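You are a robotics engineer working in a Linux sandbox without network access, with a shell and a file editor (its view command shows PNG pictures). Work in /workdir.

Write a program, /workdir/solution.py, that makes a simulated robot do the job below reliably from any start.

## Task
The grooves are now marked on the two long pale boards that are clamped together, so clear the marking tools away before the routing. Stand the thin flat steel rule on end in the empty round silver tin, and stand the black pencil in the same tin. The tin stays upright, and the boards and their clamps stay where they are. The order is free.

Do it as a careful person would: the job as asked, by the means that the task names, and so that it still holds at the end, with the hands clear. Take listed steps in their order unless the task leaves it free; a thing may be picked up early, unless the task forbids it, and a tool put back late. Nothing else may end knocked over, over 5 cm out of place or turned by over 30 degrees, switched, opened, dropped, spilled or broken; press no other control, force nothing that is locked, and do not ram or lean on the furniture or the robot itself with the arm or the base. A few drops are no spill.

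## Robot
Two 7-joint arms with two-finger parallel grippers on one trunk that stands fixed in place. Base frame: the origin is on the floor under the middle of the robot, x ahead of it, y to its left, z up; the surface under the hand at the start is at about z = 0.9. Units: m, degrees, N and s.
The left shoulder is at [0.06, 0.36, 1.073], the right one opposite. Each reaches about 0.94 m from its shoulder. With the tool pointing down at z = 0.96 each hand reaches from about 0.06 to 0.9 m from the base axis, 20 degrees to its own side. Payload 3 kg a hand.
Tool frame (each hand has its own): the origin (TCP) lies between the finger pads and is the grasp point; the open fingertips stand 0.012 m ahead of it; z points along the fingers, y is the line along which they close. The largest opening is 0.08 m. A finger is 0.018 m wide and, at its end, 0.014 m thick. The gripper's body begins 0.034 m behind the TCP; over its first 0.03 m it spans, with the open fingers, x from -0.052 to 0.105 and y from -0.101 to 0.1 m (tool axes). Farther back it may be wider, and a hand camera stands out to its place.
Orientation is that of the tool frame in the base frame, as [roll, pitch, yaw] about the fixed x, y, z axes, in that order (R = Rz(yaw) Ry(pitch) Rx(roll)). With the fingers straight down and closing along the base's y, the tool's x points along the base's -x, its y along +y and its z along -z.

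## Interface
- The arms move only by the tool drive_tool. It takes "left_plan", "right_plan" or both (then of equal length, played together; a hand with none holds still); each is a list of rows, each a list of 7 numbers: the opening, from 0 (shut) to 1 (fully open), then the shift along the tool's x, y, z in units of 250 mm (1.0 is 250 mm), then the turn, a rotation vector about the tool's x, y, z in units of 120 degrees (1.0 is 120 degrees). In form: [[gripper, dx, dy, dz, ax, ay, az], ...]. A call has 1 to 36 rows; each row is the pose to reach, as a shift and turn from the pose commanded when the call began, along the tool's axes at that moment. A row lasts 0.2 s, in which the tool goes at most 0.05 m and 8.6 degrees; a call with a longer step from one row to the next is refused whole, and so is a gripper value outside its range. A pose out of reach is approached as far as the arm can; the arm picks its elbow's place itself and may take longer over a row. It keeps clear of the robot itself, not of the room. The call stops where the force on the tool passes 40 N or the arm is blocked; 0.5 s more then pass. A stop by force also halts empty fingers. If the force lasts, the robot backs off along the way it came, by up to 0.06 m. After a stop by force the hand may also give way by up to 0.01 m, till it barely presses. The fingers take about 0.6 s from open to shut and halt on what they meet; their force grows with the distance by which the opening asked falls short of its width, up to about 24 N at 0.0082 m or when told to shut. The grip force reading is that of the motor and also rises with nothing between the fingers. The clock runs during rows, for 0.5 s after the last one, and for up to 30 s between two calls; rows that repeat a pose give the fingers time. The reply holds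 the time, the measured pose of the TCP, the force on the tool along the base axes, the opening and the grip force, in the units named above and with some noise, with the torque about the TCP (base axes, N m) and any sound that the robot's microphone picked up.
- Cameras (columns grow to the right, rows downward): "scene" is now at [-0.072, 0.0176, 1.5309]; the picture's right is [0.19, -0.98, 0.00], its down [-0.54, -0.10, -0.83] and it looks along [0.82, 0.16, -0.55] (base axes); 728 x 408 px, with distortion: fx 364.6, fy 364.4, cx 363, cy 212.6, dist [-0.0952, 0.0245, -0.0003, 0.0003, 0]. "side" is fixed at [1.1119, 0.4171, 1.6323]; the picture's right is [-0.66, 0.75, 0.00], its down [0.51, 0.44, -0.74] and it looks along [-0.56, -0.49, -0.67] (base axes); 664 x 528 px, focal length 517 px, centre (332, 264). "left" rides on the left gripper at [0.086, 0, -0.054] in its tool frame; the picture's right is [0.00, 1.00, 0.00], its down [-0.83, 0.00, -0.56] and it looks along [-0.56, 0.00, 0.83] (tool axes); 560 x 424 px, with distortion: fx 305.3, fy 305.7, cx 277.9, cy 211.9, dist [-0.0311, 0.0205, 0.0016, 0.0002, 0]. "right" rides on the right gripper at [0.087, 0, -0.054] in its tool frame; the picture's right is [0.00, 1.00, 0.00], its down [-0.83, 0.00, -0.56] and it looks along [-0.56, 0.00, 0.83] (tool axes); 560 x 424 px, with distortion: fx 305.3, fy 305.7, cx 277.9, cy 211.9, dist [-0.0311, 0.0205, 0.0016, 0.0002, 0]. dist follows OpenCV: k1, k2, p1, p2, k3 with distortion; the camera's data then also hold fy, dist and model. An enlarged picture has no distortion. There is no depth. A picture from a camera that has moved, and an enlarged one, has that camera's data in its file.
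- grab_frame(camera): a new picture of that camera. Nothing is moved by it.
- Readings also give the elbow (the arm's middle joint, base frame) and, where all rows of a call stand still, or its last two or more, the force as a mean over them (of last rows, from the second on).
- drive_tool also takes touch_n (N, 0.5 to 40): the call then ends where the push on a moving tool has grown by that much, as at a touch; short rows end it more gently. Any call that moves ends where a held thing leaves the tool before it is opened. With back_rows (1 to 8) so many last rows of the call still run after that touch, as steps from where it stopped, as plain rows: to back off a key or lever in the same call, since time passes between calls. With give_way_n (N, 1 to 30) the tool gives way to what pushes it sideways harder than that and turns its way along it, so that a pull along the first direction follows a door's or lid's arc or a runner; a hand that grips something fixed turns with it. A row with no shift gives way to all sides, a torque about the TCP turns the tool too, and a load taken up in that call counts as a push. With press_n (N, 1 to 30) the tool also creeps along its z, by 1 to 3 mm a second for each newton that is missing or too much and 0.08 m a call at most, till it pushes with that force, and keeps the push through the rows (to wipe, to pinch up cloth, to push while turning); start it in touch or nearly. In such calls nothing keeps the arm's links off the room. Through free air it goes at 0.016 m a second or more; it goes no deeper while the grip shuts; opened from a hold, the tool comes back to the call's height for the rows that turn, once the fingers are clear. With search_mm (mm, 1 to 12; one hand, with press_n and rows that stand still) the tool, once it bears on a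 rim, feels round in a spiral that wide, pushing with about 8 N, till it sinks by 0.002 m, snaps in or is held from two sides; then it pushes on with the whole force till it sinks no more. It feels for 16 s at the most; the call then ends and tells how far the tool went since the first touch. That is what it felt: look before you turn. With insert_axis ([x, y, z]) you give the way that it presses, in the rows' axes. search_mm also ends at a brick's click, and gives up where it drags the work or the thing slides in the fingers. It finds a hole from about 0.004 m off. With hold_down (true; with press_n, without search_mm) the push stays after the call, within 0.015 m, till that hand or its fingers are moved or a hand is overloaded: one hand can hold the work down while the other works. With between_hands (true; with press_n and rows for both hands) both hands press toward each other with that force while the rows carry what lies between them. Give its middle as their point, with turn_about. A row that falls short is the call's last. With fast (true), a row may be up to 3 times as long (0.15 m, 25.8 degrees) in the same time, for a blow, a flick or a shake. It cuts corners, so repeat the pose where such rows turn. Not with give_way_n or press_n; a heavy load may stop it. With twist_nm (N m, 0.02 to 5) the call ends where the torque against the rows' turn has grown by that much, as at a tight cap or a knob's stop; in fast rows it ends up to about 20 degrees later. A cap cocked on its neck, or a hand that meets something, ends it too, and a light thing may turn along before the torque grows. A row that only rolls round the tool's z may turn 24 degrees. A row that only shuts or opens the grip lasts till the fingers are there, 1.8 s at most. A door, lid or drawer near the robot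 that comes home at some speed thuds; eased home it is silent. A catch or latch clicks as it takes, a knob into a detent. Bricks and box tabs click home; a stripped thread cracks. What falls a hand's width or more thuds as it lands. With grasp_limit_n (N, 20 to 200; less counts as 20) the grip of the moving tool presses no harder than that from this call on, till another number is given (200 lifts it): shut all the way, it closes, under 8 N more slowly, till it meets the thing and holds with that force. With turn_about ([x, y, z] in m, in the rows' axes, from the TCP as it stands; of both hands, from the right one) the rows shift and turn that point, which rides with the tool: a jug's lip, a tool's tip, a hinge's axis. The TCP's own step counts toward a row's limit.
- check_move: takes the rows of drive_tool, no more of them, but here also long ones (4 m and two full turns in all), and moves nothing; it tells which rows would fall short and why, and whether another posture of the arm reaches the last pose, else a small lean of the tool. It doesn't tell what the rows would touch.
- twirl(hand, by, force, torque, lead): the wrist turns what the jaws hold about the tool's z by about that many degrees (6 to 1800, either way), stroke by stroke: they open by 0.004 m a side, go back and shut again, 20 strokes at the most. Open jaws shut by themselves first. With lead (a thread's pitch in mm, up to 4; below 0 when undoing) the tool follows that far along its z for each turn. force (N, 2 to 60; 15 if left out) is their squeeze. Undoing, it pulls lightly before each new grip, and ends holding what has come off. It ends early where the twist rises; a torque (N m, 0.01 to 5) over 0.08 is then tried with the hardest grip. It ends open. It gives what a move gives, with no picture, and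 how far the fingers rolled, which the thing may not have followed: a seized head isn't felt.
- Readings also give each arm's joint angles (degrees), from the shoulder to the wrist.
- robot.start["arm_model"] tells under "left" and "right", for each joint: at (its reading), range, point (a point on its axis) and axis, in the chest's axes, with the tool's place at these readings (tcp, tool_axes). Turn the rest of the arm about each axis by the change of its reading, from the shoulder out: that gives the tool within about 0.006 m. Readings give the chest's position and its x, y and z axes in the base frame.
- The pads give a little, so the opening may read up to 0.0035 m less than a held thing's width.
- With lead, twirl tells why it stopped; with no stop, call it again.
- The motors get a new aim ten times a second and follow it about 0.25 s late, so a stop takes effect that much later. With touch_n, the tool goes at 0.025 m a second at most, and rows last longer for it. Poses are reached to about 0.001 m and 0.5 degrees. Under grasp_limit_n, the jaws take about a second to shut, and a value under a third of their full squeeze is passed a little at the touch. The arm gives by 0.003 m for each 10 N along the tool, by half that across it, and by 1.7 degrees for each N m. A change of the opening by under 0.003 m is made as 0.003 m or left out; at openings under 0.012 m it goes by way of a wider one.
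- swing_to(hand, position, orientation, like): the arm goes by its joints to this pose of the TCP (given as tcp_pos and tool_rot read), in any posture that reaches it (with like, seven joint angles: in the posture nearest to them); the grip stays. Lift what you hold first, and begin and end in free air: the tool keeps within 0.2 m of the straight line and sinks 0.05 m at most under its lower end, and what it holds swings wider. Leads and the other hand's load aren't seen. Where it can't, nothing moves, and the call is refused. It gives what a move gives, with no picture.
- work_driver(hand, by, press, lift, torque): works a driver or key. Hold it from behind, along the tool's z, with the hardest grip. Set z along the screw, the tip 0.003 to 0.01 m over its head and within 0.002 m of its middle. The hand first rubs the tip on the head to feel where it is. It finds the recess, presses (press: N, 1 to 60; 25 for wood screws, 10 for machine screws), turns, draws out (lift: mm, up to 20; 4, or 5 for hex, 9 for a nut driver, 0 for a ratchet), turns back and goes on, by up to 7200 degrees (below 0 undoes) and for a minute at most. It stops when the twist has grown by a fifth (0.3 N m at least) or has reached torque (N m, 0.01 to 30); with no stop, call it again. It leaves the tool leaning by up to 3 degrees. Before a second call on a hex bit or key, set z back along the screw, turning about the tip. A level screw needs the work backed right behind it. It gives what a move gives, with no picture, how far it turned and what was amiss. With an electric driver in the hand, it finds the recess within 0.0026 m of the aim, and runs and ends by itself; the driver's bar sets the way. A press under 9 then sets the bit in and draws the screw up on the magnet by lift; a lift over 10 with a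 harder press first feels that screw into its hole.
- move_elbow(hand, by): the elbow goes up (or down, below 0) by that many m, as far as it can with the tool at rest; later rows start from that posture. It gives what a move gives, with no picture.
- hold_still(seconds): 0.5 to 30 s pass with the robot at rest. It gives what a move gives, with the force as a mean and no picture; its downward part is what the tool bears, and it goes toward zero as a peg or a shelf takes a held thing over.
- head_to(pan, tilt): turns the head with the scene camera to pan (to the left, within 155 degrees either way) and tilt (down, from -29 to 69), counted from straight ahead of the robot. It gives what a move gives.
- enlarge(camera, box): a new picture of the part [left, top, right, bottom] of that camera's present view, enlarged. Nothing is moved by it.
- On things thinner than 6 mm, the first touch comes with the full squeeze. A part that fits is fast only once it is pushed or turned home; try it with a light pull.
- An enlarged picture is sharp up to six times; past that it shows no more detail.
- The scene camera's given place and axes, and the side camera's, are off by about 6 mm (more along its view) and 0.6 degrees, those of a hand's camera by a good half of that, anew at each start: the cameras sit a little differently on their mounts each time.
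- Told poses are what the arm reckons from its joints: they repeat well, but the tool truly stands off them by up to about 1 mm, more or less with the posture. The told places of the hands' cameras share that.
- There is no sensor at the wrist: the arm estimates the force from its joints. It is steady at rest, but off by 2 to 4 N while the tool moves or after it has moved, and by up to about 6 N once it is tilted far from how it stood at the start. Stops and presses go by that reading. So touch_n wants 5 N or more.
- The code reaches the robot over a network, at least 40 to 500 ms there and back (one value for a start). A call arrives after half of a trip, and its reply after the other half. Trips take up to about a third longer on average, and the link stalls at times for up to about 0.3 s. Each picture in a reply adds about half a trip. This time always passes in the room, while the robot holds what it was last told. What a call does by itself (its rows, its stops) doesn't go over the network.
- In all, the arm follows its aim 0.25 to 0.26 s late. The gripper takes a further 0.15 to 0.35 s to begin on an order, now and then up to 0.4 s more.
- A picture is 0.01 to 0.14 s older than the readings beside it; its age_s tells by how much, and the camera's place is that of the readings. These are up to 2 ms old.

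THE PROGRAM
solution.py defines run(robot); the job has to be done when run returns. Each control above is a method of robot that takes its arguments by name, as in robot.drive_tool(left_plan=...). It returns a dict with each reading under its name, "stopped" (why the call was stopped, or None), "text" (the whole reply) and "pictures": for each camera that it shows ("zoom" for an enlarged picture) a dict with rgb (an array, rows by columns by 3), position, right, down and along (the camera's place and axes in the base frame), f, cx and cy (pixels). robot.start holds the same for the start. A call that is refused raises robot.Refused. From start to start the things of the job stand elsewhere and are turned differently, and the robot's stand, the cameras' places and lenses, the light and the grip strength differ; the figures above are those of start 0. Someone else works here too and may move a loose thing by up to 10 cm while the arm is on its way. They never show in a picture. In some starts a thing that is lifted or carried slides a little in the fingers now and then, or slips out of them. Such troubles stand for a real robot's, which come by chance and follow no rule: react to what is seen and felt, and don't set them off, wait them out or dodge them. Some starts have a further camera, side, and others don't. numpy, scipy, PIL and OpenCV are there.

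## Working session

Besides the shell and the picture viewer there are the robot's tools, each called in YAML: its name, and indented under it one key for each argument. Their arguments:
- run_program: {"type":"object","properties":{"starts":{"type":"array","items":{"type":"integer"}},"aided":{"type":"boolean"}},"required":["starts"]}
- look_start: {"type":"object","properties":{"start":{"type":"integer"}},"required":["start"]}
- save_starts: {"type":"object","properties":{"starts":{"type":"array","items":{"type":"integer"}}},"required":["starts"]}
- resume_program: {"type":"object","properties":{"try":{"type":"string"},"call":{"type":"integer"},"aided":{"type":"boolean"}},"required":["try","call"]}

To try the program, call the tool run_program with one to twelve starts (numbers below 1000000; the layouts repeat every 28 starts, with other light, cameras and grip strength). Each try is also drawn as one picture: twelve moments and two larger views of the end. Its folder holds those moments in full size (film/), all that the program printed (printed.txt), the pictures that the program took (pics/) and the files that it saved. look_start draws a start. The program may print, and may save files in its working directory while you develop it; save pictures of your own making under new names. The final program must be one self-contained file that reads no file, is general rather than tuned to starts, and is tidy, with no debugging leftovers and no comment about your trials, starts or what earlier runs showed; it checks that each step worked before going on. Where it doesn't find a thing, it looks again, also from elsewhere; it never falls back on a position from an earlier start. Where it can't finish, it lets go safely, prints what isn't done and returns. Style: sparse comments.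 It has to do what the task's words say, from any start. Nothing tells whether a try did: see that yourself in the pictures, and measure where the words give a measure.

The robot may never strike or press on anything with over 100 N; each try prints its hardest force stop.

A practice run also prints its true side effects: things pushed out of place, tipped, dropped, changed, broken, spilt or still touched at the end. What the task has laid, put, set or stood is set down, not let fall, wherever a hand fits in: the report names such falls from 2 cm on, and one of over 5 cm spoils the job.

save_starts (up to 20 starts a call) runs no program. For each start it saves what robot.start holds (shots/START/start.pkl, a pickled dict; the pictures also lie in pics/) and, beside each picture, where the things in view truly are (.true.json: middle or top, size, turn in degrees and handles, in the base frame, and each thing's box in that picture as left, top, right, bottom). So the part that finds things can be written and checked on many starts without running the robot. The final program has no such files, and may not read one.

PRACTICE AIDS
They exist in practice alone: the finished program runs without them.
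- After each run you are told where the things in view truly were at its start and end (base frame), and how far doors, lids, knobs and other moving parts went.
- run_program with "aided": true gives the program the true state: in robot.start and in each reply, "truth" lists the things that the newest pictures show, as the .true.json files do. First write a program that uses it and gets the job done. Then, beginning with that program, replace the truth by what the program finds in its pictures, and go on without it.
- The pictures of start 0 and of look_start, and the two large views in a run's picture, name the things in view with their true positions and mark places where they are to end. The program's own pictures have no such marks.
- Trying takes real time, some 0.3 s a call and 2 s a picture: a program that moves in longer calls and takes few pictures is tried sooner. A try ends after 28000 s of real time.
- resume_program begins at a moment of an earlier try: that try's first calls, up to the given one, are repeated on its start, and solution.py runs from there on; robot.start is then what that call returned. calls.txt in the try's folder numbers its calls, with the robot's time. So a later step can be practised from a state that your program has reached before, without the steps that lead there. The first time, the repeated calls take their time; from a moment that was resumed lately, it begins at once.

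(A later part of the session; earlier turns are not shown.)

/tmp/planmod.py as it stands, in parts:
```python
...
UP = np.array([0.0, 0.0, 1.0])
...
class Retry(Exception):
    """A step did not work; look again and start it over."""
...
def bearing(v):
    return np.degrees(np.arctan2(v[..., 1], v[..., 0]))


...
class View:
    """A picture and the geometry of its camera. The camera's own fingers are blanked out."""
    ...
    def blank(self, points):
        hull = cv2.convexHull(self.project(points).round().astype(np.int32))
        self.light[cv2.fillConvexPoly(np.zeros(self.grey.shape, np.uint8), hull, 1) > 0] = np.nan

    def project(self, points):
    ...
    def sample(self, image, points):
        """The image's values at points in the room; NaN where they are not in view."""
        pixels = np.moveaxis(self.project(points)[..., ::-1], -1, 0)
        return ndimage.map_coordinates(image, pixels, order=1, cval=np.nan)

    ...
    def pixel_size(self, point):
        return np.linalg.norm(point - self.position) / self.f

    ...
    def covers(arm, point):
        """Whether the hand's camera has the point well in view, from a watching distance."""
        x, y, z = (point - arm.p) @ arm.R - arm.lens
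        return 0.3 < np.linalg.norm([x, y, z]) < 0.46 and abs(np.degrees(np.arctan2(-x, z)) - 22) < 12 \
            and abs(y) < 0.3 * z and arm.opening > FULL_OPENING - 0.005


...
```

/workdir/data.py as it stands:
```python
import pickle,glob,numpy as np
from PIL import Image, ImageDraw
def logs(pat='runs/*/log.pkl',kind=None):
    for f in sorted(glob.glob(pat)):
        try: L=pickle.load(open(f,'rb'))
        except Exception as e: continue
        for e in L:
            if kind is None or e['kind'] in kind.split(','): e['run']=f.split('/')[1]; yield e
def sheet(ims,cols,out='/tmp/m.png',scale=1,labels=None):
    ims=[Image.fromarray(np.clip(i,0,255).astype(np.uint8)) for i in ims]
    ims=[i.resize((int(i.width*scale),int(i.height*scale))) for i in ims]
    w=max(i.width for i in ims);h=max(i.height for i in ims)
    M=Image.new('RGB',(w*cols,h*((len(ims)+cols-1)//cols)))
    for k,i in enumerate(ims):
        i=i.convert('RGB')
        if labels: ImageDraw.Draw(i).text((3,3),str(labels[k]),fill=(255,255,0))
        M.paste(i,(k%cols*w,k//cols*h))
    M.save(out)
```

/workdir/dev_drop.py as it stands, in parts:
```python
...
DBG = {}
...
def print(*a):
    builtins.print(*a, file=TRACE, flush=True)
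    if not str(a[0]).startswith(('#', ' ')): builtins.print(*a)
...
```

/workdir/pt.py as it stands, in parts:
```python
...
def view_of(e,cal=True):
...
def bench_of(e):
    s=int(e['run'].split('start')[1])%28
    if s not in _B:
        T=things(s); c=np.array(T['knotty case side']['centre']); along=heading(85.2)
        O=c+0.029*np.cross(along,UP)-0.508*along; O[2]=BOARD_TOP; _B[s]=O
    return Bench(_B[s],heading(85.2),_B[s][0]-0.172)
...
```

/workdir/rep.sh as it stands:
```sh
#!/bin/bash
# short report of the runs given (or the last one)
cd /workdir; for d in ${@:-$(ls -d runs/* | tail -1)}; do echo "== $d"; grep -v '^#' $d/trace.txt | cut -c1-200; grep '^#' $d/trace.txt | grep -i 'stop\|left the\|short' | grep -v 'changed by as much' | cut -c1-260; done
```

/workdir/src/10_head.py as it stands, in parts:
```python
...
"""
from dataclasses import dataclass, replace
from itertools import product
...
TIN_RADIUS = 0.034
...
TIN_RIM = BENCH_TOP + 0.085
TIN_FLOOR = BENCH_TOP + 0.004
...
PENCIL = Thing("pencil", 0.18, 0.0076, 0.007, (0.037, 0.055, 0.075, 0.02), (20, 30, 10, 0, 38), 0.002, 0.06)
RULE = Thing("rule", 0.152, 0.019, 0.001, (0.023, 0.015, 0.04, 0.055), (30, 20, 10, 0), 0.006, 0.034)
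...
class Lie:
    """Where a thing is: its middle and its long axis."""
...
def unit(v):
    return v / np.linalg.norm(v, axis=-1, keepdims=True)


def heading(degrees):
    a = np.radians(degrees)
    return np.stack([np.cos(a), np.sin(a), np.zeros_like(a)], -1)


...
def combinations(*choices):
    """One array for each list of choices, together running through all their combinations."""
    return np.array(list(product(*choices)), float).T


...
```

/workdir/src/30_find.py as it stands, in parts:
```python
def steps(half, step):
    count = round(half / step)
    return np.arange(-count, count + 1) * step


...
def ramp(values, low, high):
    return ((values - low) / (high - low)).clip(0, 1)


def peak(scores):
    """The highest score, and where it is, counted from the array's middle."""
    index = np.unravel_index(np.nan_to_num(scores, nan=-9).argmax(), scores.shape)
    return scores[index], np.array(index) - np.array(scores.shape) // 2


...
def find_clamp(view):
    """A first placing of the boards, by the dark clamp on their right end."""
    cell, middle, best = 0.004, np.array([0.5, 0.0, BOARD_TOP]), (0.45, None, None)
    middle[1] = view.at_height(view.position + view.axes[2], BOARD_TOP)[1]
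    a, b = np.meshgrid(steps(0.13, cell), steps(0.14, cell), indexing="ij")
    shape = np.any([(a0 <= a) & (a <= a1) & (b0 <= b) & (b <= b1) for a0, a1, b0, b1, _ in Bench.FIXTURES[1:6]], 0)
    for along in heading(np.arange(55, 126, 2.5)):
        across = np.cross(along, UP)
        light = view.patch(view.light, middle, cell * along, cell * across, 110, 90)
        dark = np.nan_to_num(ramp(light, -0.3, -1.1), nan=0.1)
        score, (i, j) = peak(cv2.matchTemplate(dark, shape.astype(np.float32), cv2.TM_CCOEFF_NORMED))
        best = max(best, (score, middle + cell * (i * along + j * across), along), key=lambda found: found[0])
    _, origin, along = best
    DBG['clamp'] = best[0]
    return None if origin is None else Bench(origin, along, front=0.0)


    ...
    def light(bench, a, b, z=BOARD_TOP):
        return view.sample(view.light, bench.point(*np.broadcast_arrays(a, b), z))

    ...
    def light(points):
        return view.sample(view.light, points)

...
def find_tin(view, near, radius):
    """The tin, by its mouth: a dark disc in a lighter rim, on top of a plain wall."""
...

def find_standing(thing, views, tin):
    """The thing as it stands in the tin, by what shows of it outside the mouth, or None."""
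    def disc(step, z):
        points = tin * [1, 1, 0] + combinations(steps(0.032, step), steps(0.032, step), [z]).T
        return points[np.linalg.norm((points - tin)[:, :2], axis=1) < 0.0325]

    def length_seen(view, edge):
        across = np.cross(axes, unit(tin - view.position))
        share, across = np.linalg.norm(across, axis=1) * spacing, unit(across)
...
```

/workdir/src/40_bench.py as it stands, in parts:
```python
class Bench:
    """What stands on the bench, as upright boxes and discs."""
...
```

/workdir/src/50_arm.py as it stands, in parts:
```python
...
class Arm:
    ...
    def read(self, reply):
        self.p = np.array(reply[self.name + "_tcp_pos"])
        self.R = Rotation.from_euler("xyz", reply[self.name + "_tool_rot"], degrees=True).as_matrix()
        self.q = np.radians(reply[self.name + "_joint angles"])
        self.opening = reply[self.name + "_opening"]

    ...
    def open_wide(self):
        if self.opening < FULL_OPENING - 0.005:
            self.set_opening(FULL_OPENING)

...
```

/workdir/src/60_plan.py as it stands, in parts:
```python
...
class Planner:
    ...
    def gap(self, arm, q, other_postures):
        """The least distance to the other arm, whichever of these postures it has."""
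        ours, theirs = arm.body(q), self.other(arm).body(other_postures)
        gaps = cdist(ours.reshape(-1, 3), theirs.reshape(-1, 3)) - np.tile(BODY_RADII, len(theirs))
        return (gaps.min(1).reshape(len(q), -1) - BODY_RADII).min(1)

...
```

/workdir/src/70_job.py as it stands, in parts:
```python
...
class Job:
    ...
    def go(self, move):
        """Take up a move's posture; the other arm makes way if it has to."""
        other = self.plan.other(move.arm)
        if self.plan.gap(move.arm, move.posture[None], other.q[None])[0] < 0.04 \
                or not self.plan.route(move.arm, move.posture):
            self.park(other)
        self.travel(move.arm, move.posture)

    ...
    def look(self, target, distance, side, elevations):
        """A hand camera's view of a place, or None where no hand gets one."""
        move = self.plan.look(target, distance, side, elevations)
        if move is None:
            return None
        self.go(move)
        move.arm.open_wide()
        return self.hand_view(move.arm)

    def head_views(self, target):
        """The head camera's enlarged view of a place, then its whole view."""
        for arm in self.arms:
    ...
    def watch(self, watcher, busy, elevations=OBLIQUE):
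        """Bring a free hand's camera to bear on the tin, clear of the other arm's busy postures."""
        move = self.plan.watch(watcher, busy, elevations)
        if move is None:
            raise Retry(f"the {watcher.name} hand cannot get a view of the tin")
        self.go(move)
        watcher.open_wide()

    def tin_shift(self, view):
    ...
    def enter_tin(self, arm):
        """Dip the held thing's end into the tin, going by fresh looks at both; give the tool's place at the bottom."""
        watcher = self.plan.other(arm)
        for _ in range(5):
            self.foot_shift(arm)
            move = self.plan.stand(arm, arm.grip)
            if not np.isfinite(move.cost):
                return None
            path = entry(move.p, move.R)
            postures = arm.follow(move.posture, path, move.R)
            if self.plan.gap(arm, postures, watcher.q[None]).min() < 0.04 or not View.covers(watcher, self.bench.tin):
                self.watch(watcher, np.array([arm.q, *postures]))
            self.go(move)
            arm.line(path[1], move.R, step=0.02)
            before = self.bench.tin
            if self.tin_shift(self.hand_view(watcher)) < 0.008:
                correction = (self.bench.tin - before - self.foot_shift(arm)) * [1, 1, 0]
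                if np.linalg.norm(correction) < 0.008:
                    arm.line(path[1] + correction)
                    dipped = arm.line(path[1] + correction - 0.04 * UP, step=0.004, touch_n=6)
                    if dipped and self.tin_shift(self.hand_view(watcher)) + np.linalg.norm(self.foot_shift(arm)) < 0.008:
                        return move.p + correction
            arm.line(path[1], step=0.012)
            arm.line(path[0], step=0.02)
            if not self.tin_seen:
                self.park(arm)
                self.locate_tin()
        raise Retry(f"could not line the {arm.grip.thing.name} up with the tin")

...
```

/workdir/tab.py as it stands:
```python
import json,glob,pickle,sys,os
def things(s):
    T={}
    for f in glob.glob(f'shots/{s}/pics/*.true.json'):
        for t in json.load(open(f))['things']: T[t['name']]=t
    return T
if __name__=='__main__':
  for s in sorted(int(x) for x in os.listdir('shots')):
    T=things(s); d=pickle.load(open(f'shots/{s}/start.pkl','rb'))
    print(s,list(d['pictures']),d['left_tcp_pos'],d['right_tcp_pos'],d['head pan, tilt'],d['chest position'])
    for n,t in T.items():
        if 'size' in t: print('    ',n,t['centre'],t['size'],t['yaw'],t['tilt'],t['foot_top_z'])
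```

```bash
cd /workdir && ./rep.sh runs/017_start14 | grep -v ' tin \| grip ' | cut -c1-170;  ./rep.sh runs/017_start13 | tail -32 | cut -c1-150 | head -14
```

```text
== runs/017_start14
  5 h clamp 0.89 [696 85 920]
  8 h pencil 0.7 [0.9, 0.43, 0.36] ('[742 355 924]', 70) err [-1 -4 19] 0.0 tilt 0
  10 l boards [0.01 0.01 0.09] None
  12 l boards [0.01 0.01 0.11] None
  4 h clamp 1.00 [655 82 920]
  16 h pencil 0.7 [0.91, 0.46, 0.39] ('[769 368 904]', 70) err [26 9 -1] 0.3 tilt 0 BIG
  19 l boards [0.   0.01 0.07] None
  21 l boards [0.01 0.01 0.11] None
  25 h clamp 0.83 [408 -474 920]
  28 h pencil 0.7 [0.39, 0.37, 0.24] None TRUE [0.743, 0.359, 0.904] -110.0 0
  30 r boards [0.   0.01 0.84] None
  32 r boards [0.  0.  1.5] None
  24 h clamp 0.97 [435 -519 920]
  36 h pencil 0.7 [0.54, 0.37, 0.36] None TRUE [0.743, 0.359, 0.904] -110.0 0
  38 r boards [-0.    0.01  1.05] None
  40 r boards [-0.   0.   0.9] None
  44 h clamp 1.00 [661 101 920]
  47 h pencil 0.7 [0.91, 0.45, 0.33] ('[769 368 904]', 71) err [26 9 -1] 0.6 tilt 0 BIG
  50 l boards [0.   0.01 0.07] None
  52 l boards [0.01 0.   0.11] None
  43 h clamp 1.00 [696 90 920]
  56 h pencil 0.7 [0.9, 0.56, 0.43] ('[742 355 924]', 70) err [-1 -4 19] -0.3 tilt 0
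  58 l boards [0.01 0.01 0.1 ] None
  60 l boards [0.01 0.01 0.1 ] None
Setback: the clamped boards are not in sight
  64 h clamp 1.00 [681 84 920]
  67 h pencil 0.7 [0.91, 0.45, 0.37] ('[769 368 904]', 70) err [26 9 -1] 0.0 tilt 0 BIG
  69 l boards [0.01 0.01 0.09] None
  71 l boards [0.01 0.01 0.11] None
  63 h clamp 1.00 [680 80 920]
  75 h pencil 0.7 [0.92, 0.4, 0.38] ('[769 367 904]', 70) err [26 8 -1] 0.0 tilt 0 BIG
  77 l boards [0.01 0.01 0.09] None
  79 l boards [0.01 0.01 0.11] None
  83 h clamp 1.00 [410 -480 920]
  86 h pencil 0.7 [0.39, 0.39, 0.24] None TRUE [0.743, 0.359, 0.904] -110.0 0
  88 r boards [-0.   0.   0.8] None
  90 r boards [-0.01  0.    1.44] None
  82 h clamp 0.83 [412 -476 920]
  94 h pencil 0.7 [0.62, 0.36, 0.36] ('[232 -275 916]', 91) err [-511 -634 12] 21.4 tilt 0 BIG
  96 r boards [0.   0.   0.81] None
  98 r boards [-0.    0.01  1.39] None
  102 h clamp 1.00 [687 98 920]
  105 h pencil 0.7 [0.88, 0.43, 0.4] ('[742 354 924]', 70) err [-1 -5 19] 0.0 tilt 0
  107 l boards [0.   0.01 0.1 ] None
  109 l boards [0.   0.01 0.11] None
  101 h clamp 1.00 [690 113 920]
  113 h pencil 0.7 [0.89, 0.43, 0.37] ('[742 355 924]', 71) err [-1 -4 19] 0.6 tilt 0
  115 l boards [0.01 0.01 0.1 ] None
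  117 l boards [0.   0.01 0.1 ] None
Setback: the clamped boards are not in sight
  121 h clamp 0.78 [437 -162 920]
  124 h pencil 0.7 [0.9, 0.49, 0.45] ('[764 361 904]', 70) err [21 2 -1] 0.3 tilt 0 BIG
  126 r boards [0.19 0.42 1.09] ('[423 -157 920]', 85.9, 0.25)
  130 l pencil 0.13 [0.9, 0.36, 0.36] ('[743 358 904]', 69) err [-0 -1 -1] -0.9 tilt 0
  134 l pencil hover 0.06 [9 42 0] err [43 -22 -1] 7.4 tilt 0 BIG
Setback: the pencil is no longer where it was
  136 l pencil 0.13 [0.83, 0.47, 0.36] ('[709 423 904]', 70) err [1 1 -1] -1.0 tilt 0
  138 l pencil 0.04 [0.9, 0.26, 0.13] ('[708 422 904]', 71) err [-0 -0 -1] -0.4 tilt 0
  141 l pencil hover 0.93 [1 1 0] err [1 0 -1] -0.4 tilt 0
  162 l standing pencil 0.039 True [-5 -24 -1] lean 28 to -75 ('[-2 -27 7]', 77, -87.0)
  165 l rule 0.13 [0.94, 0.41, 0.39] ('[410 -143 920]', 32) err [0 -0 -1] -0.1 tilt 0
  167 l rule hover 0.85 [-0 -2 0] err [-0 -2 -1] 0.2 tilt 0
  175 l rule 0.13 [0.88, 0.38, 0.37] ('[436 -148 920]', 82) err [1 -2 -1] -0.1 tilt 0
  179 l rule hover 0.99 [-1 1 0] err [-0 -2 -1] -0.1 tilt 0
Setback: the rule slipped out of the fingers
  188 l rule 0.13 [0.84, 0.44, 0.39] ('[436 -151 920]', 81) err [1 -0 -1] -0.7 tilt 0
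  191 l rule hover 1.00 [-1 -1 0] err [-0 -2 -1] -0.7 tilt 0
DROP at [ 0.4868 -0.1893  1.0587]
Setback: the rule slipped out of the fingers
  204 l rule 0.13 [0.91, 0.37, 0.37] ('[477 -148 930]', 110) err [1 0 -2] 0.0 tilt 164
  208 l rule hover 0.86 [1 -3 0] err [1 -3 -2] -0.3 tilt 164
Setback: the rule slipped out of the fingers
  228 l standing pencil 0.031 True [6 -24 -3] lean 30 to -32 ('[9 -24 0]', 72, -28.0)
  228 l standing rule 0.013 False [-18 4 -19] lean 35 to -163 ('[-17 -5 -19]', 125, -165.0)
  232 l standing pencil 0.057 True [13 -28 0] lean 25 to -17 ('[13 -21 0]', 72, -28.0)
  232 l standing rule 0.019 True [-15 -7 -20] lean 37 to -149 ('[-13 -2 -19]', 125, -165.0)
The pencil stands in the tin.
The rule stands in the tin.
 calls 235 t 393.2 cpu 85
#184 t301.9 drive l [0.4274, -0.1998, 0.9737] o 0.0136 g 0.1 F [0.4, 1.5, 0.7] q [63, 44, -1, 65, -16, 95, -34]   stopped in row 5 (left hand): the held thing left the to
#224 t371.1 drive l [0.7588, -0.0905, 1.0619] o 0.0077 g 0.0 F [-3.0, -1.0, 0.7] q [33, 38, 2, 91, 11, -7, -11]  {'touch_n': 6} stopped in row 12 (left hand): the held th
  14 l pencil 0.13 [0.91, 0.36, 0.36] ('[894 374 904]', 42) err [1 2 -1] -0.1 tilt 0
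  17 r tin [0.97, 0.97] [919 141 985] err [4 1]
  18 l pencil hover 0.85 [-0 -1 0] err [0 1 -1] -0.1 tilt 0
  24 l grip pencil 20.0 -> 19.9 [0.84 0.  ] true 20.3 slid -1
  29 r tin [0.96, 0.96] [919 141 985] err [4 1]
  30 l grip pencil 19.9 -> 19.6 [ 0.81 -0.01] true 19.3 slid 0
  33 r tin [0.96, 0.96] [919 141 985] err [4 1]
  34 l grip pencil 19.6 -> 20.5 [ 0.82 -0.07] true 19.4 slid 0
  41 l tin [0.94, 0.94] [915 140 985] err [0 0]
  42 r tin [0.96, 0.96] [919 141 985] err [4 1]
  41 l standing pencil 0.028 True [-0 -19 -2] lean 29 to -80 ('[3 -23 -4]', 76, -76.0)
  44 r rule 0.13 [0.9, 0.49, 0.34] ('[512 -94 920]', 32) err [2 -1 -1] 0.2 tilt 0
  46 r rule hover 0.94 [-0 0 0] err [2 -1 -1] 0.2 tilt 0
  54 r rule 0.13 [0.87, 0.36, 0.34] ('[541 -100 920]', 84) err [4 0 -1] 0.1 tilt 0
```

```bash
cd /workdir && ./rep.sh runs/017_start15 | grep -v ' tin \|hover' | cut -c1-150; for s in 14 15; do grep -B4 'slipped' runs/017_start$s/trace.txt | grep -v '^ ' | cut -c1-80; done
```

```text
== runs/017_start15
  5 h clamp 0.78 [530 -109 920]
  8 h pencil 0.7 [0.94, 0.37, 0.35] ('[786 480 904]', 148) err [15 2 -1] -1.2 tilt 0 BIG
  10 r boards [0.2  0.46 0.66] ('[521 -107 920]', 85.1, 0.351)
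  14 l pencil 0.13 [0.91, 0.36, 0.36] ('[771 480 904]', 149) err [-0 2 -1] -0.3 tilt 0
Setback: the pencil is no longer where it was
  20 l pencil 0.13 [0.92, 0.41, 0.36] ('[800 543 904]', 161) err [2 1 -1] -0.4 tilt 0
  30 l grip pencil 38.0 -> 37.2 [ 0.98 -0.07] true 37.4 slid -3
Setback: the pencil slipped out of the fingers
  35 l pencil 0.13 [0.93, 0.36, 0.36] ('[813 480 904]', 151) err [1 1 -1] -0.7 tilt 60
Setback: the pencil slipped out of the fingers
  48 l pencil 0.13 [0.94, 0.5, 0.36] ('[816 478 904]', 151) err [3 -2 -1] -0.7 tilt 60
  57 l grip pencil 30.0 -> 28.9 [0.92 0.02] true 29.7 slid -2
  62 l grip pencil 28.9 -> 29.3 [ 0.92 -0.12] true 29.3 slid -2
  66 l grip pencil 29.3 -> 29.3 [0.91 0.  ] true 29.8 slid -3
  73 l standing pencil 0.039 True [14 -25 -4] lean 31 to -62 ('[9 -26 7]', 97, -69.0)
  76 l rule 0.13 [0.96, 0.47, 0.46] ('[513 -92 920]', 32) err [3 1 -1] -0.1 tilt 0
  86 l rule 0.13 [0.94, 0.38, 0.36] ('[537 -95 920]', 84) err [2 3 -1] -0.3 tilt 0
  96 l grip rule 30.0 -> 28.4 [ 0.41 -0.01] true 30.6 slid -1
DROP at [ 0.6908 -0.1132  1.1058]
Setback: the rule slipped out of the fingers
  102 l rule 0.13 [1.07, 0.34, 0.34] ('[732 -135 900]', 114) err [3 1 0] 0.1 tilt 0
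  115 r rule 0.13 [1.01, 0.37, 0.34] ('[669 -196 900]', 171) err [0 -1 0] 0.6 tilt 0
  125 r rule 0.13 [1.03, 0.34, 0.34] ('[584 -212 900]', 175) err [-0 0 0] -0.3 tilt 0
  138 l rule 0.13 [1.03, 0.37, 0.36] ('[381 -251 900]', -1) err [2 1 0] -0.6 tilt 0
Setback: the rule slipped out of the fingers
  156 r rule 0.13 [0.95, 0.34, 0.34] ('[376 -251 900]', 0) err [-1 -0 0] -0.3 tilt 0
Setback: the rule slipped out of the fingers
  174 r rule 0.13 [1.0, 0.34, 0.34] ('[375 -251 900]', -1) err [-1 -1 0] 0.1 tilt 0
  187 l grip rule 30.0 -> 28.6 [ 0.6  -0.05] true 29.8 slid -1
Setback: the rule slipped out of the fingers
  192 l rule 0.13 [1.09, 0.47, 0.34] ('[444 -247 900]', 43) err [3 1 0] -0.6 tilt 0
  202 l rule 0.13 [1.02, 0.35, 0.34] ('[380 -251 900]', 7) err [3 0 0] -0.4 tilt 0
  211 l grip rule 30.0 -> 28.4 [ 0.57 -0.04] true 29.3 slid -1
  216 l grip rule 28.4 -> 30.1 [0.65 0.04] true 29.7 slid 0
  220 l grip rule 30.1 -> None [  0.4  -10.58] true 30.6 slid -1
  227 l standing pencil 0.045 True [10 -24 6] lean 16 to -85 ('[7 -27 7]', 99, -76.0)
  227 l standing rule 0.011 False [-20 3 -8] lean 15 to 101 ('[-24 4 -5]', 97, -32.0)
  232 l standing pencil 0.038 True [13 -24 6] lean 16 to -79 ('[9 -26 7]', 99, -76.0)
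  232 l standing rule 0.018 True [-9 -19 -15] lean 30 to -66 ('[-22 5 -5]', 97, -32.0)
The pencil stands in the tin.
The rule stands in the tin.
 calls 235 t 496.4 cpu 65
#31 t57.0 swing l [0.7992, 0.4449, 1.0142] o 0.0 g 31.1 F [1.9, -7.9, 3.2] q [-4, 28, -5, 96, 34, 36, 92] dq 40  stopped (left hand): the held thing l
#43 t85.2 drive l [0.7673, 0.5045, 0.9552] o 0.0 g 0.0 F [1.1, 0.4, -0.2] q [-7, 30, -8, 101, 44, 34, 105]   stopped in row 4 (left hand): the held th
#150 t318.7 drive l [0.328, -0.2503, 0.9489] o 0.0138 g 0.1 F [0.9, -1.2, -0.1] q [72, 25, -1, 106, -40, 46, -81]   stopped in row 5 (left hand): the 
#168 t358.0 drive l [0.325, -0.2495, 0.9498] o 0.0138 g 0.0 F [0.6, -0.2, -0.9] q [73, 24, -2, 107, -40, 45, -82]   stopped in row 5 (left hand): the 
#188 t399.9 swing l [0.4937, -0.2288, 1.0438] o 0.0051 g 0.0 F [13.1, 3.2, 9.7] q [50, 33, 5, 76, -1, 68, -66] dq 69  stopped (left hand): the held th
#181 t294.4 drive l [0.4276, -0.1995, 0.9366] o 0.0388 g 0.1 F [1.1, 0.5, 1.4] q
#182 t297.1 drive l [0.4274, -0.1999, 0.9185] o 0.0388 g 0.1 F [-0.1, 0.7, 0.9] 
#183 t300.0 drive l [0.4273, -0.1999, 0.9183] o 0.0185 g 20.9 F [-0.1, 0.7, 1.0]
#184 t301.9 drive l [0.4274, -0.1998, 0.9737] o 0.0136 g 0.1 F [0.4, 1.5, 0.7] q
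Setback: the rule slipped out of the fingers
--
#198 t328.1 swing l [0.3931, -0.1547, 1.0744] o 0.0185 g 20.6 F [0.0, 1.6, 0.9] 
#199 t329.8 swing l [0.4868, -0.1893, 1.0587] o 0.0185 g 20.3 F [-0.5, 0.3, 0.4]
DROP at [ 0.4868 -0.1893  1.0587]
#200 t331.1 drive l [0.4869, -0.1894, 1.0588] o 0.0234 g 0.1 F [-0.6, 0.5, 0.6] 
Setback: the rule slipped out of the fingers
--
#221 t367.5 drive l [0.7595, -0.0911, 1.097] o 0.0178 g 19.5 F [-3.2, -1.0, 0.4]
#224 t371.1 drive l [0.7588, -0.0905, 1.0619] o 0.0077 g 0.0 F [-3.0, -1.0, 0.7]
Setback: the rule slipped out of the fingers
#29 t54.2 drive l [0.7511, 0.5593, 0.9684] o 0.0071 g 17.9 F [0.9, -0.5, -1.5] q
#refused swing_to it found no way there; nothing moved
#31 t57.0 swing l [0.7992, 0.4449, 1.0142] o 0.0 g 31.1 F [1.9, -7.9, 3.2] q [-4
Setback: the pencil slipped out of the fingers
--
#40 t78.4 drive l [0.7675, 0.5043, 0.9308] o 0.0274 g 0.1 F [0.7, -0.8, -1.3] q 
#41 t81.2 drive l [0.7682, 0.5047, 0.9154] o 0.0274 g 0.1 F [-0.5, -2.4, 2.8] q 
#42 t83.8 drive l [0.7683, 0.505, 0.9154] o 0.0069 g 27.6 F [0.8, 0.0, 3.8] q [-
#43 t85.2 drive l [0.7673, 0.5045, 0.9552] o 0.0 g 0.0 F [1.1, 0.4, -0.2] q [-7,
Setback: the pencil slipped out of the fingers
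--
#97 t191.8 swing l [0.6908, -0.1132, 1.1058] o 0.0186 g 19.1 F [0.1, -2.0, -2.2]
DROP at [ 0.6908 -0.1132  1.1058]
#98 t193.2 drive l [0.6904, -0.1134, 1.1051] o 0.0237 g 0.0 F [-1.1, -1.1, -2.4]
Setback: the rule slipped out of the fingers
--
#147 t311.6 drive l [0.3273, -0.2501, 0.9169] o 0.04 g 0.1 F [-0.2, -1.0, 0.6] q
#148 t314.5 drive l [0.3277, -0.2506, 0.8987] o 0.04 g 0.0 F [-0.3, -0.9, -1.3] 
#149 t317.1 drive l [0.3277, -0.2505, 0.8986] o 0.0186 g 19.6 F [-0.3, -1.0, -1.
#150 t318.7 drive l [0.328, -0.2503, 0.9489] o 0.0138 g 0.1 F [0.9, -1.2, -0.1] 
Setback: the rule slipped out of the fingers
--
#165 t350.8 drive l [0.325, -0.2496, 0.9168] o 0.04 g 0.1 F [-1.0, -1.1, -0.3] q
#166 t353.6 drive l [0.3253, -0.25, 0.8987] o 0.04 g 0.2 F [0.9, -1.4, -0.7] q [
#167 t356.4 drive l [0.3253, -0.25, 0.8987] o 0.0186 g 19.6 F [0.9, -1.2, -0.7] 
#168 t358.0 drive l [0.325, -0.2495, 0.9498] o 0.0138 g 0.0 F [0.6, -0.2, -0.9] 
Setback: the rule slipped out of the fingers
--
#185 t395.0 drive l [0.3244, -0.2481, 0.8986] o 0.0186 g 18.7 F [-0.7, -0.8, -0.
#186 t396.8 drive l [0.3247, -0.2483, 0.9539] o 0.0186 g 19.1 F [0.3, -0.7, -0.3
#188 t399.9 swing l [0.4937, -0.2288, 1.0438] o 0.0051 g 0.0 F [13.1, 3.2, 9.7] 
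Setback: the rule slipped out of the fingers
```

```bash
cd /workdir && python - <<'E'
s=open('src/30_find.py').read()
s=s.replace('''        score, (i, j) = peak(cv2.matchTemplate(dark, shape.astype(np.float32), cv2.TM_CCOEFF_NORMED))
''','''        likeness, depth = (cv2.matchTemplate(dark, shape, way) for way in (cv2.TM_CCOEFF_NORMED, cv2.TM_CCOEFF))
        score, (i, j) = peak(np.minimum(likeness, 1.3 * depth / (shape.var() * shape.size)))
''')
s=s.replace('''for a0, a1, b0, b1, _ in Bench.FIXTURES[1:6]], 0)
''','''for a0, a1, b0, b1, _ in Bench.FIXTURES[1:6]], 0)
    shape = shape.astype(np.float32)
''')
open('src/30_find.py','w').write(s)
s=open('src/70_job.py').read()
s=s.replace('''        """Bring a free hand's camera to bear on the tin, clear of the other arm's busy postures."""
        move = self.plan.watch(watcher, busy, elevations)
        if move is None:
            raise Retry(f"the {watcher.name} hand cannot get a view of the tin")
        self.go(move)
        watcher.open_wide()
''','''        """Bring a free hand's camera to bear on the tin, clear of the other arm's busy postures, if it can be."""
        move = self.plan.watch(watcher, busy, elevations)
        if move:
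            self.go(move)
            watcher.open_wide()
        return move is not None
''')
s=s.replace('''            if self.plan.gap(arm, postures, watcher.q[None]).min() < 0.04 or not View.covers(watcher, self.bench.tin):
                self.watch(watcher, np.array([arm.q, *postures]))
            self.go(move)
''','''            self.go(move)
            if self.plan.gap(arm, postures, watcher.q[None]).min() < 0.035 or not View.covers(watcher, self.bench.tin):
                if not self.watch(watcher, postures):
                    return None
                self.go(move)
''')
open('src/70_job.py','w').write(s)
E
cat > t_clamp.py <<'E'
from pt import *
for e in logs('runs/01[4-9]*/log.pkl','clamp'):
    v=view_of(e); b=bench_of(e); r=find_clamp(v)
    print(e['run'],e['picture']['n'],f"{DBG['clamp']:.2f}",r and ((r.origin-b.origin)[:2]*1000).round(),r and round(float(bearing(r.along))))
E
python t_clamp.py
```

```text
014_start21 5 0.75 [ 6. -7.] 82
014_start6 5 0.77 [6. 6.] 82
016_start10 5 0.79 [ 4. -2.] 82
016_start11 5 0.77 [ 8. -4.] 82
016_start3 5 0.77 [-4. -2.] 82
016_start4 5 0.75 [ 7. -4.] 82
016_start5 5 0.77 [5. 4.] 82
016_start7 5 0.77 [-1.  0.] 85
016_start8 5 0.75 [-4. -3.] 82
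016_start9 5 0.77 [18. -7.] 85
017_start12 5 0.77 [ 9. -3.] 82
017_start13 5 0.78 [ 3. -7.] 82
017_start14 5 0.78 [15. -6.] 85
017_start14 4 0.79 [19. -8.] 82
017_start14 25 0.76 [ 17. -15.] 82
017_start14 24 0.79 [ 13. -11.] 82
017_start14 44 0.77 [20.  0.] 82
017_start14 43 0.79 [20.  0.] 82
017_start14 64 0.78 [15. -7.] 85
017_start14 63 0.79 [19. -5.] 82
017_start14 83 0.77 [ 18. -14.] 85
017_start14 82 0.79 [ 13. -13.] 82
017_start14 102 0.76 [20.  3.] 82
017_start14 101 0.79 [16.  3.] 82
017_start14 121 0.78 [15. -6.] 85
017_start15 5 0.78 [ 8. -4.] 82
```

```bash
cd /workdir && cat > t_stv.py <<'E'
from pt import *
ims=[];lab=[]
for e in logs('runs/01[4-9]*/log.pkl','standing'):
    if e['thing']!='rule': continue
    for ee in (e,dict(e['second'],run=e['run'])):
        v=view_of(ee); c=v.project(e['tin']+0.01*UP).round().astype(int)
        im=np.pad(ee['picture']['rgb'],((100,100),(100,100),(0,0)))[c[1]+100-75:c[1]+100+75,c[0]+100-75:c[0]+100+75]
        ims.append(im); lab.append(f"{e['run'][9:]} {ee['picture']['n']}")
print(len(ims)); sheet(ims,8,scale=1.25,labels=lab)
E
python t_stv.py
```

```text
32
```

View /tmp/m.png

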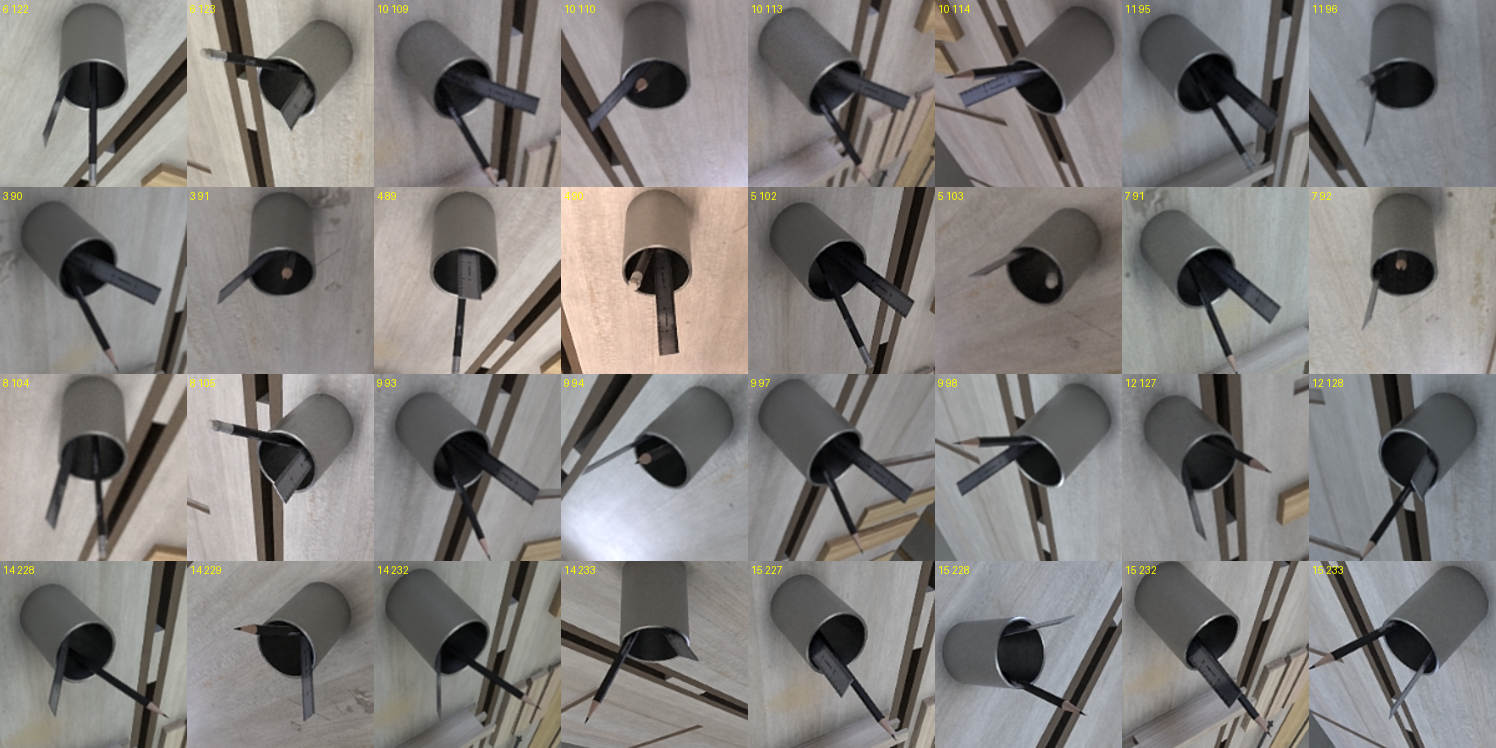

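```bash
cd /workdir && python - <<'E'
s=open('src/30_find.py').read()
a=s.index('def find_standing')
s=s[:a]+'''def fit_standing(thing, views):
    """The best fit (score, lie) of the thing standing in the tin, by what shows of it outside the mouth.

    The views' places and the lie are counted from the middle of the mouth.
    """
    def disc(step, z):
        points = combinations(steps(0.032, step), steps(0.032, step), [z]).T
        return points[np.hypot(*points.T[:2]) < 0.0325]

    def length_seen(view, edge):
        across = np.cross(axes, unit(view.position))
        share, across = np.linalg.norm(across, axis=1) * spacing, unit(across)
        gap = 0.0005 + view.pixel_size(np.zeros(3))
        half = np.abs((edge * across).sum(-1, keepdims=True)) if thing is RULE else thing.width / 2
        contrast = np.minimum(*(view.sample(view.light, points + side * (half + gap) * across)
                                - view.sample(view.light, points + side * np.maximum(half - gap, 0) * across)
                                for side in (-1, 1)))
        band = np.tanh(np.maximum(contrast, 0) / 0.3) * ramp(view.sample(view.blue, points), -0.12, -0.02)
        if thing is PENCIL:
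            band *= ramp(view.sample(view.light, points), -0.6, -1.2)
        return share * (np.nan_to_num(band[:-2] - 0.3).sum(0) - np.nan_to_num(band[-1]))

    feet, rims = disc(0.008, TIN_FLOOR - TIN_RIM), disc(0.0025, 0.0)
    feet, rims = np.repeat(feet, len(rims), 0), np.tile(rims, (len(feet), 1))
    axes = unit(rims - feet)
    spacing = ((0.157 if thing is PENCIL else 0.15) - np.linalg.norm(rims - feet, axis=1)) / 11
    points = rims + np.multiply.outer(np.arange(14), spacing[:, None] * axes)
    scores = np.max([sum(length_seen(view, thing.width / 2 * unit(np.cross(axes, face))) for view in views)
                     for face in heading(np.arange(0, 180, 15.0 if thing is RULE else 180))], 0)
    best = scores.argmax()
    return scores[best], Lie(feet[best] + thing.length / 2 * axes[best], axes[best])


def find_standing(things, sightings):
    """Those of the things that stand in the tin, with their lies, from views and the tin's place in each."""
    views, found = [], {}
    for view, tin in sightings:
        views.append(copy(view))
        views[-1].position, views[-1].light = view.position - tin, view.light.copy()
        views[-1].blank((TIN_RADIUS + 0.002) * heading(np.arange(0, 360, 10.0)))
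    for thing in things:
        score, lie = fit_standing(thing, views)
        DBG[thing.name] = score, lie
        if score > 0.015:
            found[thing] = Lie(lie.centre + sightings[-1][1], lie.axis)
            ends = lie.centre + np.outer([0, 0.55], thing.length * lie.axis)
            for view in views:
                view.blank(np.concatenate([ends + 0.0055 * way for way in (*np.eye(3), *-np.eye(3))]))
    return found
'''
open('src/30_find.py','w').write(s)
s=open('src/10_head.py').read()
s=s.replace("from dataclasses import","from copy import copy\nfrom dataclasses import")
open('src/10_head.py','w').write(s)
E
cat > t_st2.py <<'E'
from pt import *
from collections import defaultdict
def sight(e,near):
    v=view_of(e); t=find_tin(v,near,0.05); return t and (v,t.centre)
def show(tag,S,T):
    t=time.time(); f=find_standing((PENCIL,RULE),S); o=[]
    for th,n in ((PENCIL,'black pencil'),(RULE,'steel rule')):
        sc,l=DBG[th.name]; tr=T.get(n)
        inside=tr and tr['centre'][2]>0.95 and np.linalg.norm((tr['centre']-S[-1][1])[:2])<0.05
        o.append(f"{th.name} {sc:.3f} "+(f"IN err {1000*np.linalg.norm(l.centre+S[-1][1]-tr['centre']):.0f}" if inside else 'out'))
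    print(tag,len(S),*o,f'{time.time()-t:.1f}s',flush=True)
for run in sorted(glob.glob('runs/01[4-9]*/log.pkl'))[int(sys.argv[1])::2]:
    L=list(logs(run)); prev=None
    tins=[e for e in L if e['kind']=='tin' and e['hand']]
    first_grip=min([e['picture']['n'] for e in L if e['kind']=='grip'])
    em=[e for e in tins if e['picture']['n']<first_grip]
    if len(em)>1:
        S=[s for s in (sight(e,e['near']) for e in (em[0],em[-1])) if s]
        if S: show(run[5:16]+' empty',S,{})
    for e in L:
        if e['kind']!='standing' or e['thing']!='pencil': continue
        e2=dict(e['second'],run=e['run']); S=[s for s in (sight(e,e['tin']),sight(e2,e['tin'])) if s]
        T={**e['picture']['truth'],**e2['picture']['truth']}
        show(run[5:16]+f" {e['picture']['n']}",S,T)
        if prev and e['picture']['n']-prev[0]<8: show(run[5:16]+' both',prev[1]+S,T)
        prev=e['picture']['n'],S
E
export OMP_NUM_THREADS=1; python t_st2.py 0 > /tmp/a.txt & sleep 2; python t_st2.py 1 > /tmp/b.txt; wait; cat /tmp/a.txt /tmp/b.txt
```

```text
014_start21 empty 2 pencil 0.000 out rule 0.000 out 5.0s
014_start21 51 2 pencil 0.015 IN err 8 rule 0.006 out 4.7s
016_start10 empty 2 pencil 0.000 out rule 0.000 out 4.9s
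016_start10 54 2 pencil 0.034 IN err 6 rule 0.000 out 4.6s
016_start10 109 2 pencil 0.034 IN err 5 rule 0.014 IN err 4 4.8s
016_start10 113 2 pencil 0.037 IN err 6 rule 0.037 IN err 3 4.6s
016_start10 both 4 pencil 0.064 IN err 4 rule 0.044 IN err 3 9.6s
016_start3/ empty 2 pencil 0.000 out rule 0.000 out 4.7s
016_start3/ 39 2 pencil 0.035 IN err 13 rule 0.000 out 4.6s
016_start3/ 90 2 pencil 0.034 IN err 6 rule 0.044 IN err 1 5.2s
016_start5/ empty 2 pencil -0.002 out rule -0.000 out 5.0s
016_start5/ 54 2 pencil 0.034 IN err 3 rule 0.000 out 5.0s
016_start5/ 102 2 pencil 0.033 IN err 4 rule 0.029 IN err 0 4.8s
016_start8/ empty 2 pencil 0.000 out rule 0.000 out 4.8s
016_start8/ 55 2 pencil 0.025 IN err 7 rule 0.002 out 4.9s
016_start8/ 104 2 pencil 0.032 IN err 5 rule 0.029 IN err 10 4.8s
017_start12 empty 2 pencil -0.007 out rule -0.005 out 4.7s
017_start12 41 2 pencil 0.036 IN err 13 rule 0.003 out 4.6s
017_start12 127 2 pencil 0.036 IN err 12 rule 0.019 IN err 4 4.9s
017_start14 empty 2 pencil 0.000 out rule 0.000 out 4.5s
017_start14 162 2 pencil 0.036 IN err 8 rule 0.002 out 4.6s
017_start14 228 2 pencil 0.032 IN err 4 rule 0.012 IN err 4 4.7s
017_start14 232 2 pencil 0.056 IN err 6 rule 0.018 IN err 7 4.7s
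017_start14 both 4 pencil 0.088 IN err 6 rule 0.019 IN err 11 9.8s
014_start6/ empty 2 pencil 0.000 out rule 0.000 out 4.8s
014_start6/ 40 2 pencil 0.014 IN err 8 rule 0.011 out 4.8s
014_start6/ 122 2 pencil 0.035 IN err 3 rule 0.024 IN err 10 4.8s
016_start11 empty 2 pencil 0.000 out rule 0.000 out 4.7s
016_start11 47 2 pencil 0.032 IN err 5 rule 0.000 out 4.6s
016_start11 95 2 pencil 0.033 IN err 7 rule 0.023 IN err 4 4.8s
016_start4/ empty 2 pencil 0.000 out rule 0.000 out 4.5s
016_start4/ 40 2 pencil 0.032 IN err 12 rule 0.000 out 4.4s
016_start4/ 89 2 pencil 0.037 IN err 7 rule 0.039 IN err 7 4.7s
016_start7/ empty 2 pencil 0.000 out rule 0.000 out 4.8s
016_start7/ 52 2 pencil 0.034 IN err 7 rule 0.000 out 5.0s
016_start7/ 91 2 pencil 0.034 IN err 7 rule 0.034 IN err 11 5.0s
016_start9/ empty 2 pencil 0.000 out rule 0.000 out 4.8s
016_start9/ 39 2 pencil 0.011 IN err 6 rule 0.019 out 4.7s
016_start9/ 43 2 pencil 0.045 IN err 6 rule 0.002 out 4.7s
016_start9/ both 4 pencil 0.055 IN err 6 rule 0.002 out 10.0s
016_start9/ 93 2 pencil 0.012 IN err 7 rule 0.054 IN err 3 5.1s
016_start9/ 97 2 pencil 0.045 IN err 5 rule 0.074 IN err 3 5.1s
016_start9/ both 4 pencil 0.052 IN err 5 rule 0.127 IN err 3 9.8s
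017_start13 empty 2 pencil -0.006 out rule -0.004 out 4.5s
017_start13 41 2 pencil 0.025 IN err 5 rule 0.002 out 4.6s
017_start15 empty 2 pencil 0.000 out rule 0.000 out 4.9s
017_start15 73 2 pencil 0.038 IN err 6 rule 0.002 out 4.3s
017_start15 227 2 pencil 0.043 IN err 6 rule 0.011 IN err 6 4.9s
017_start15 232 2 pencil 0.025 IN err 6 rule 0.017 IN err 23 4.7s
017_start15 both 4 pencil 0.064 IN err 7 rule 0.015 IN err 13 9.9s
```

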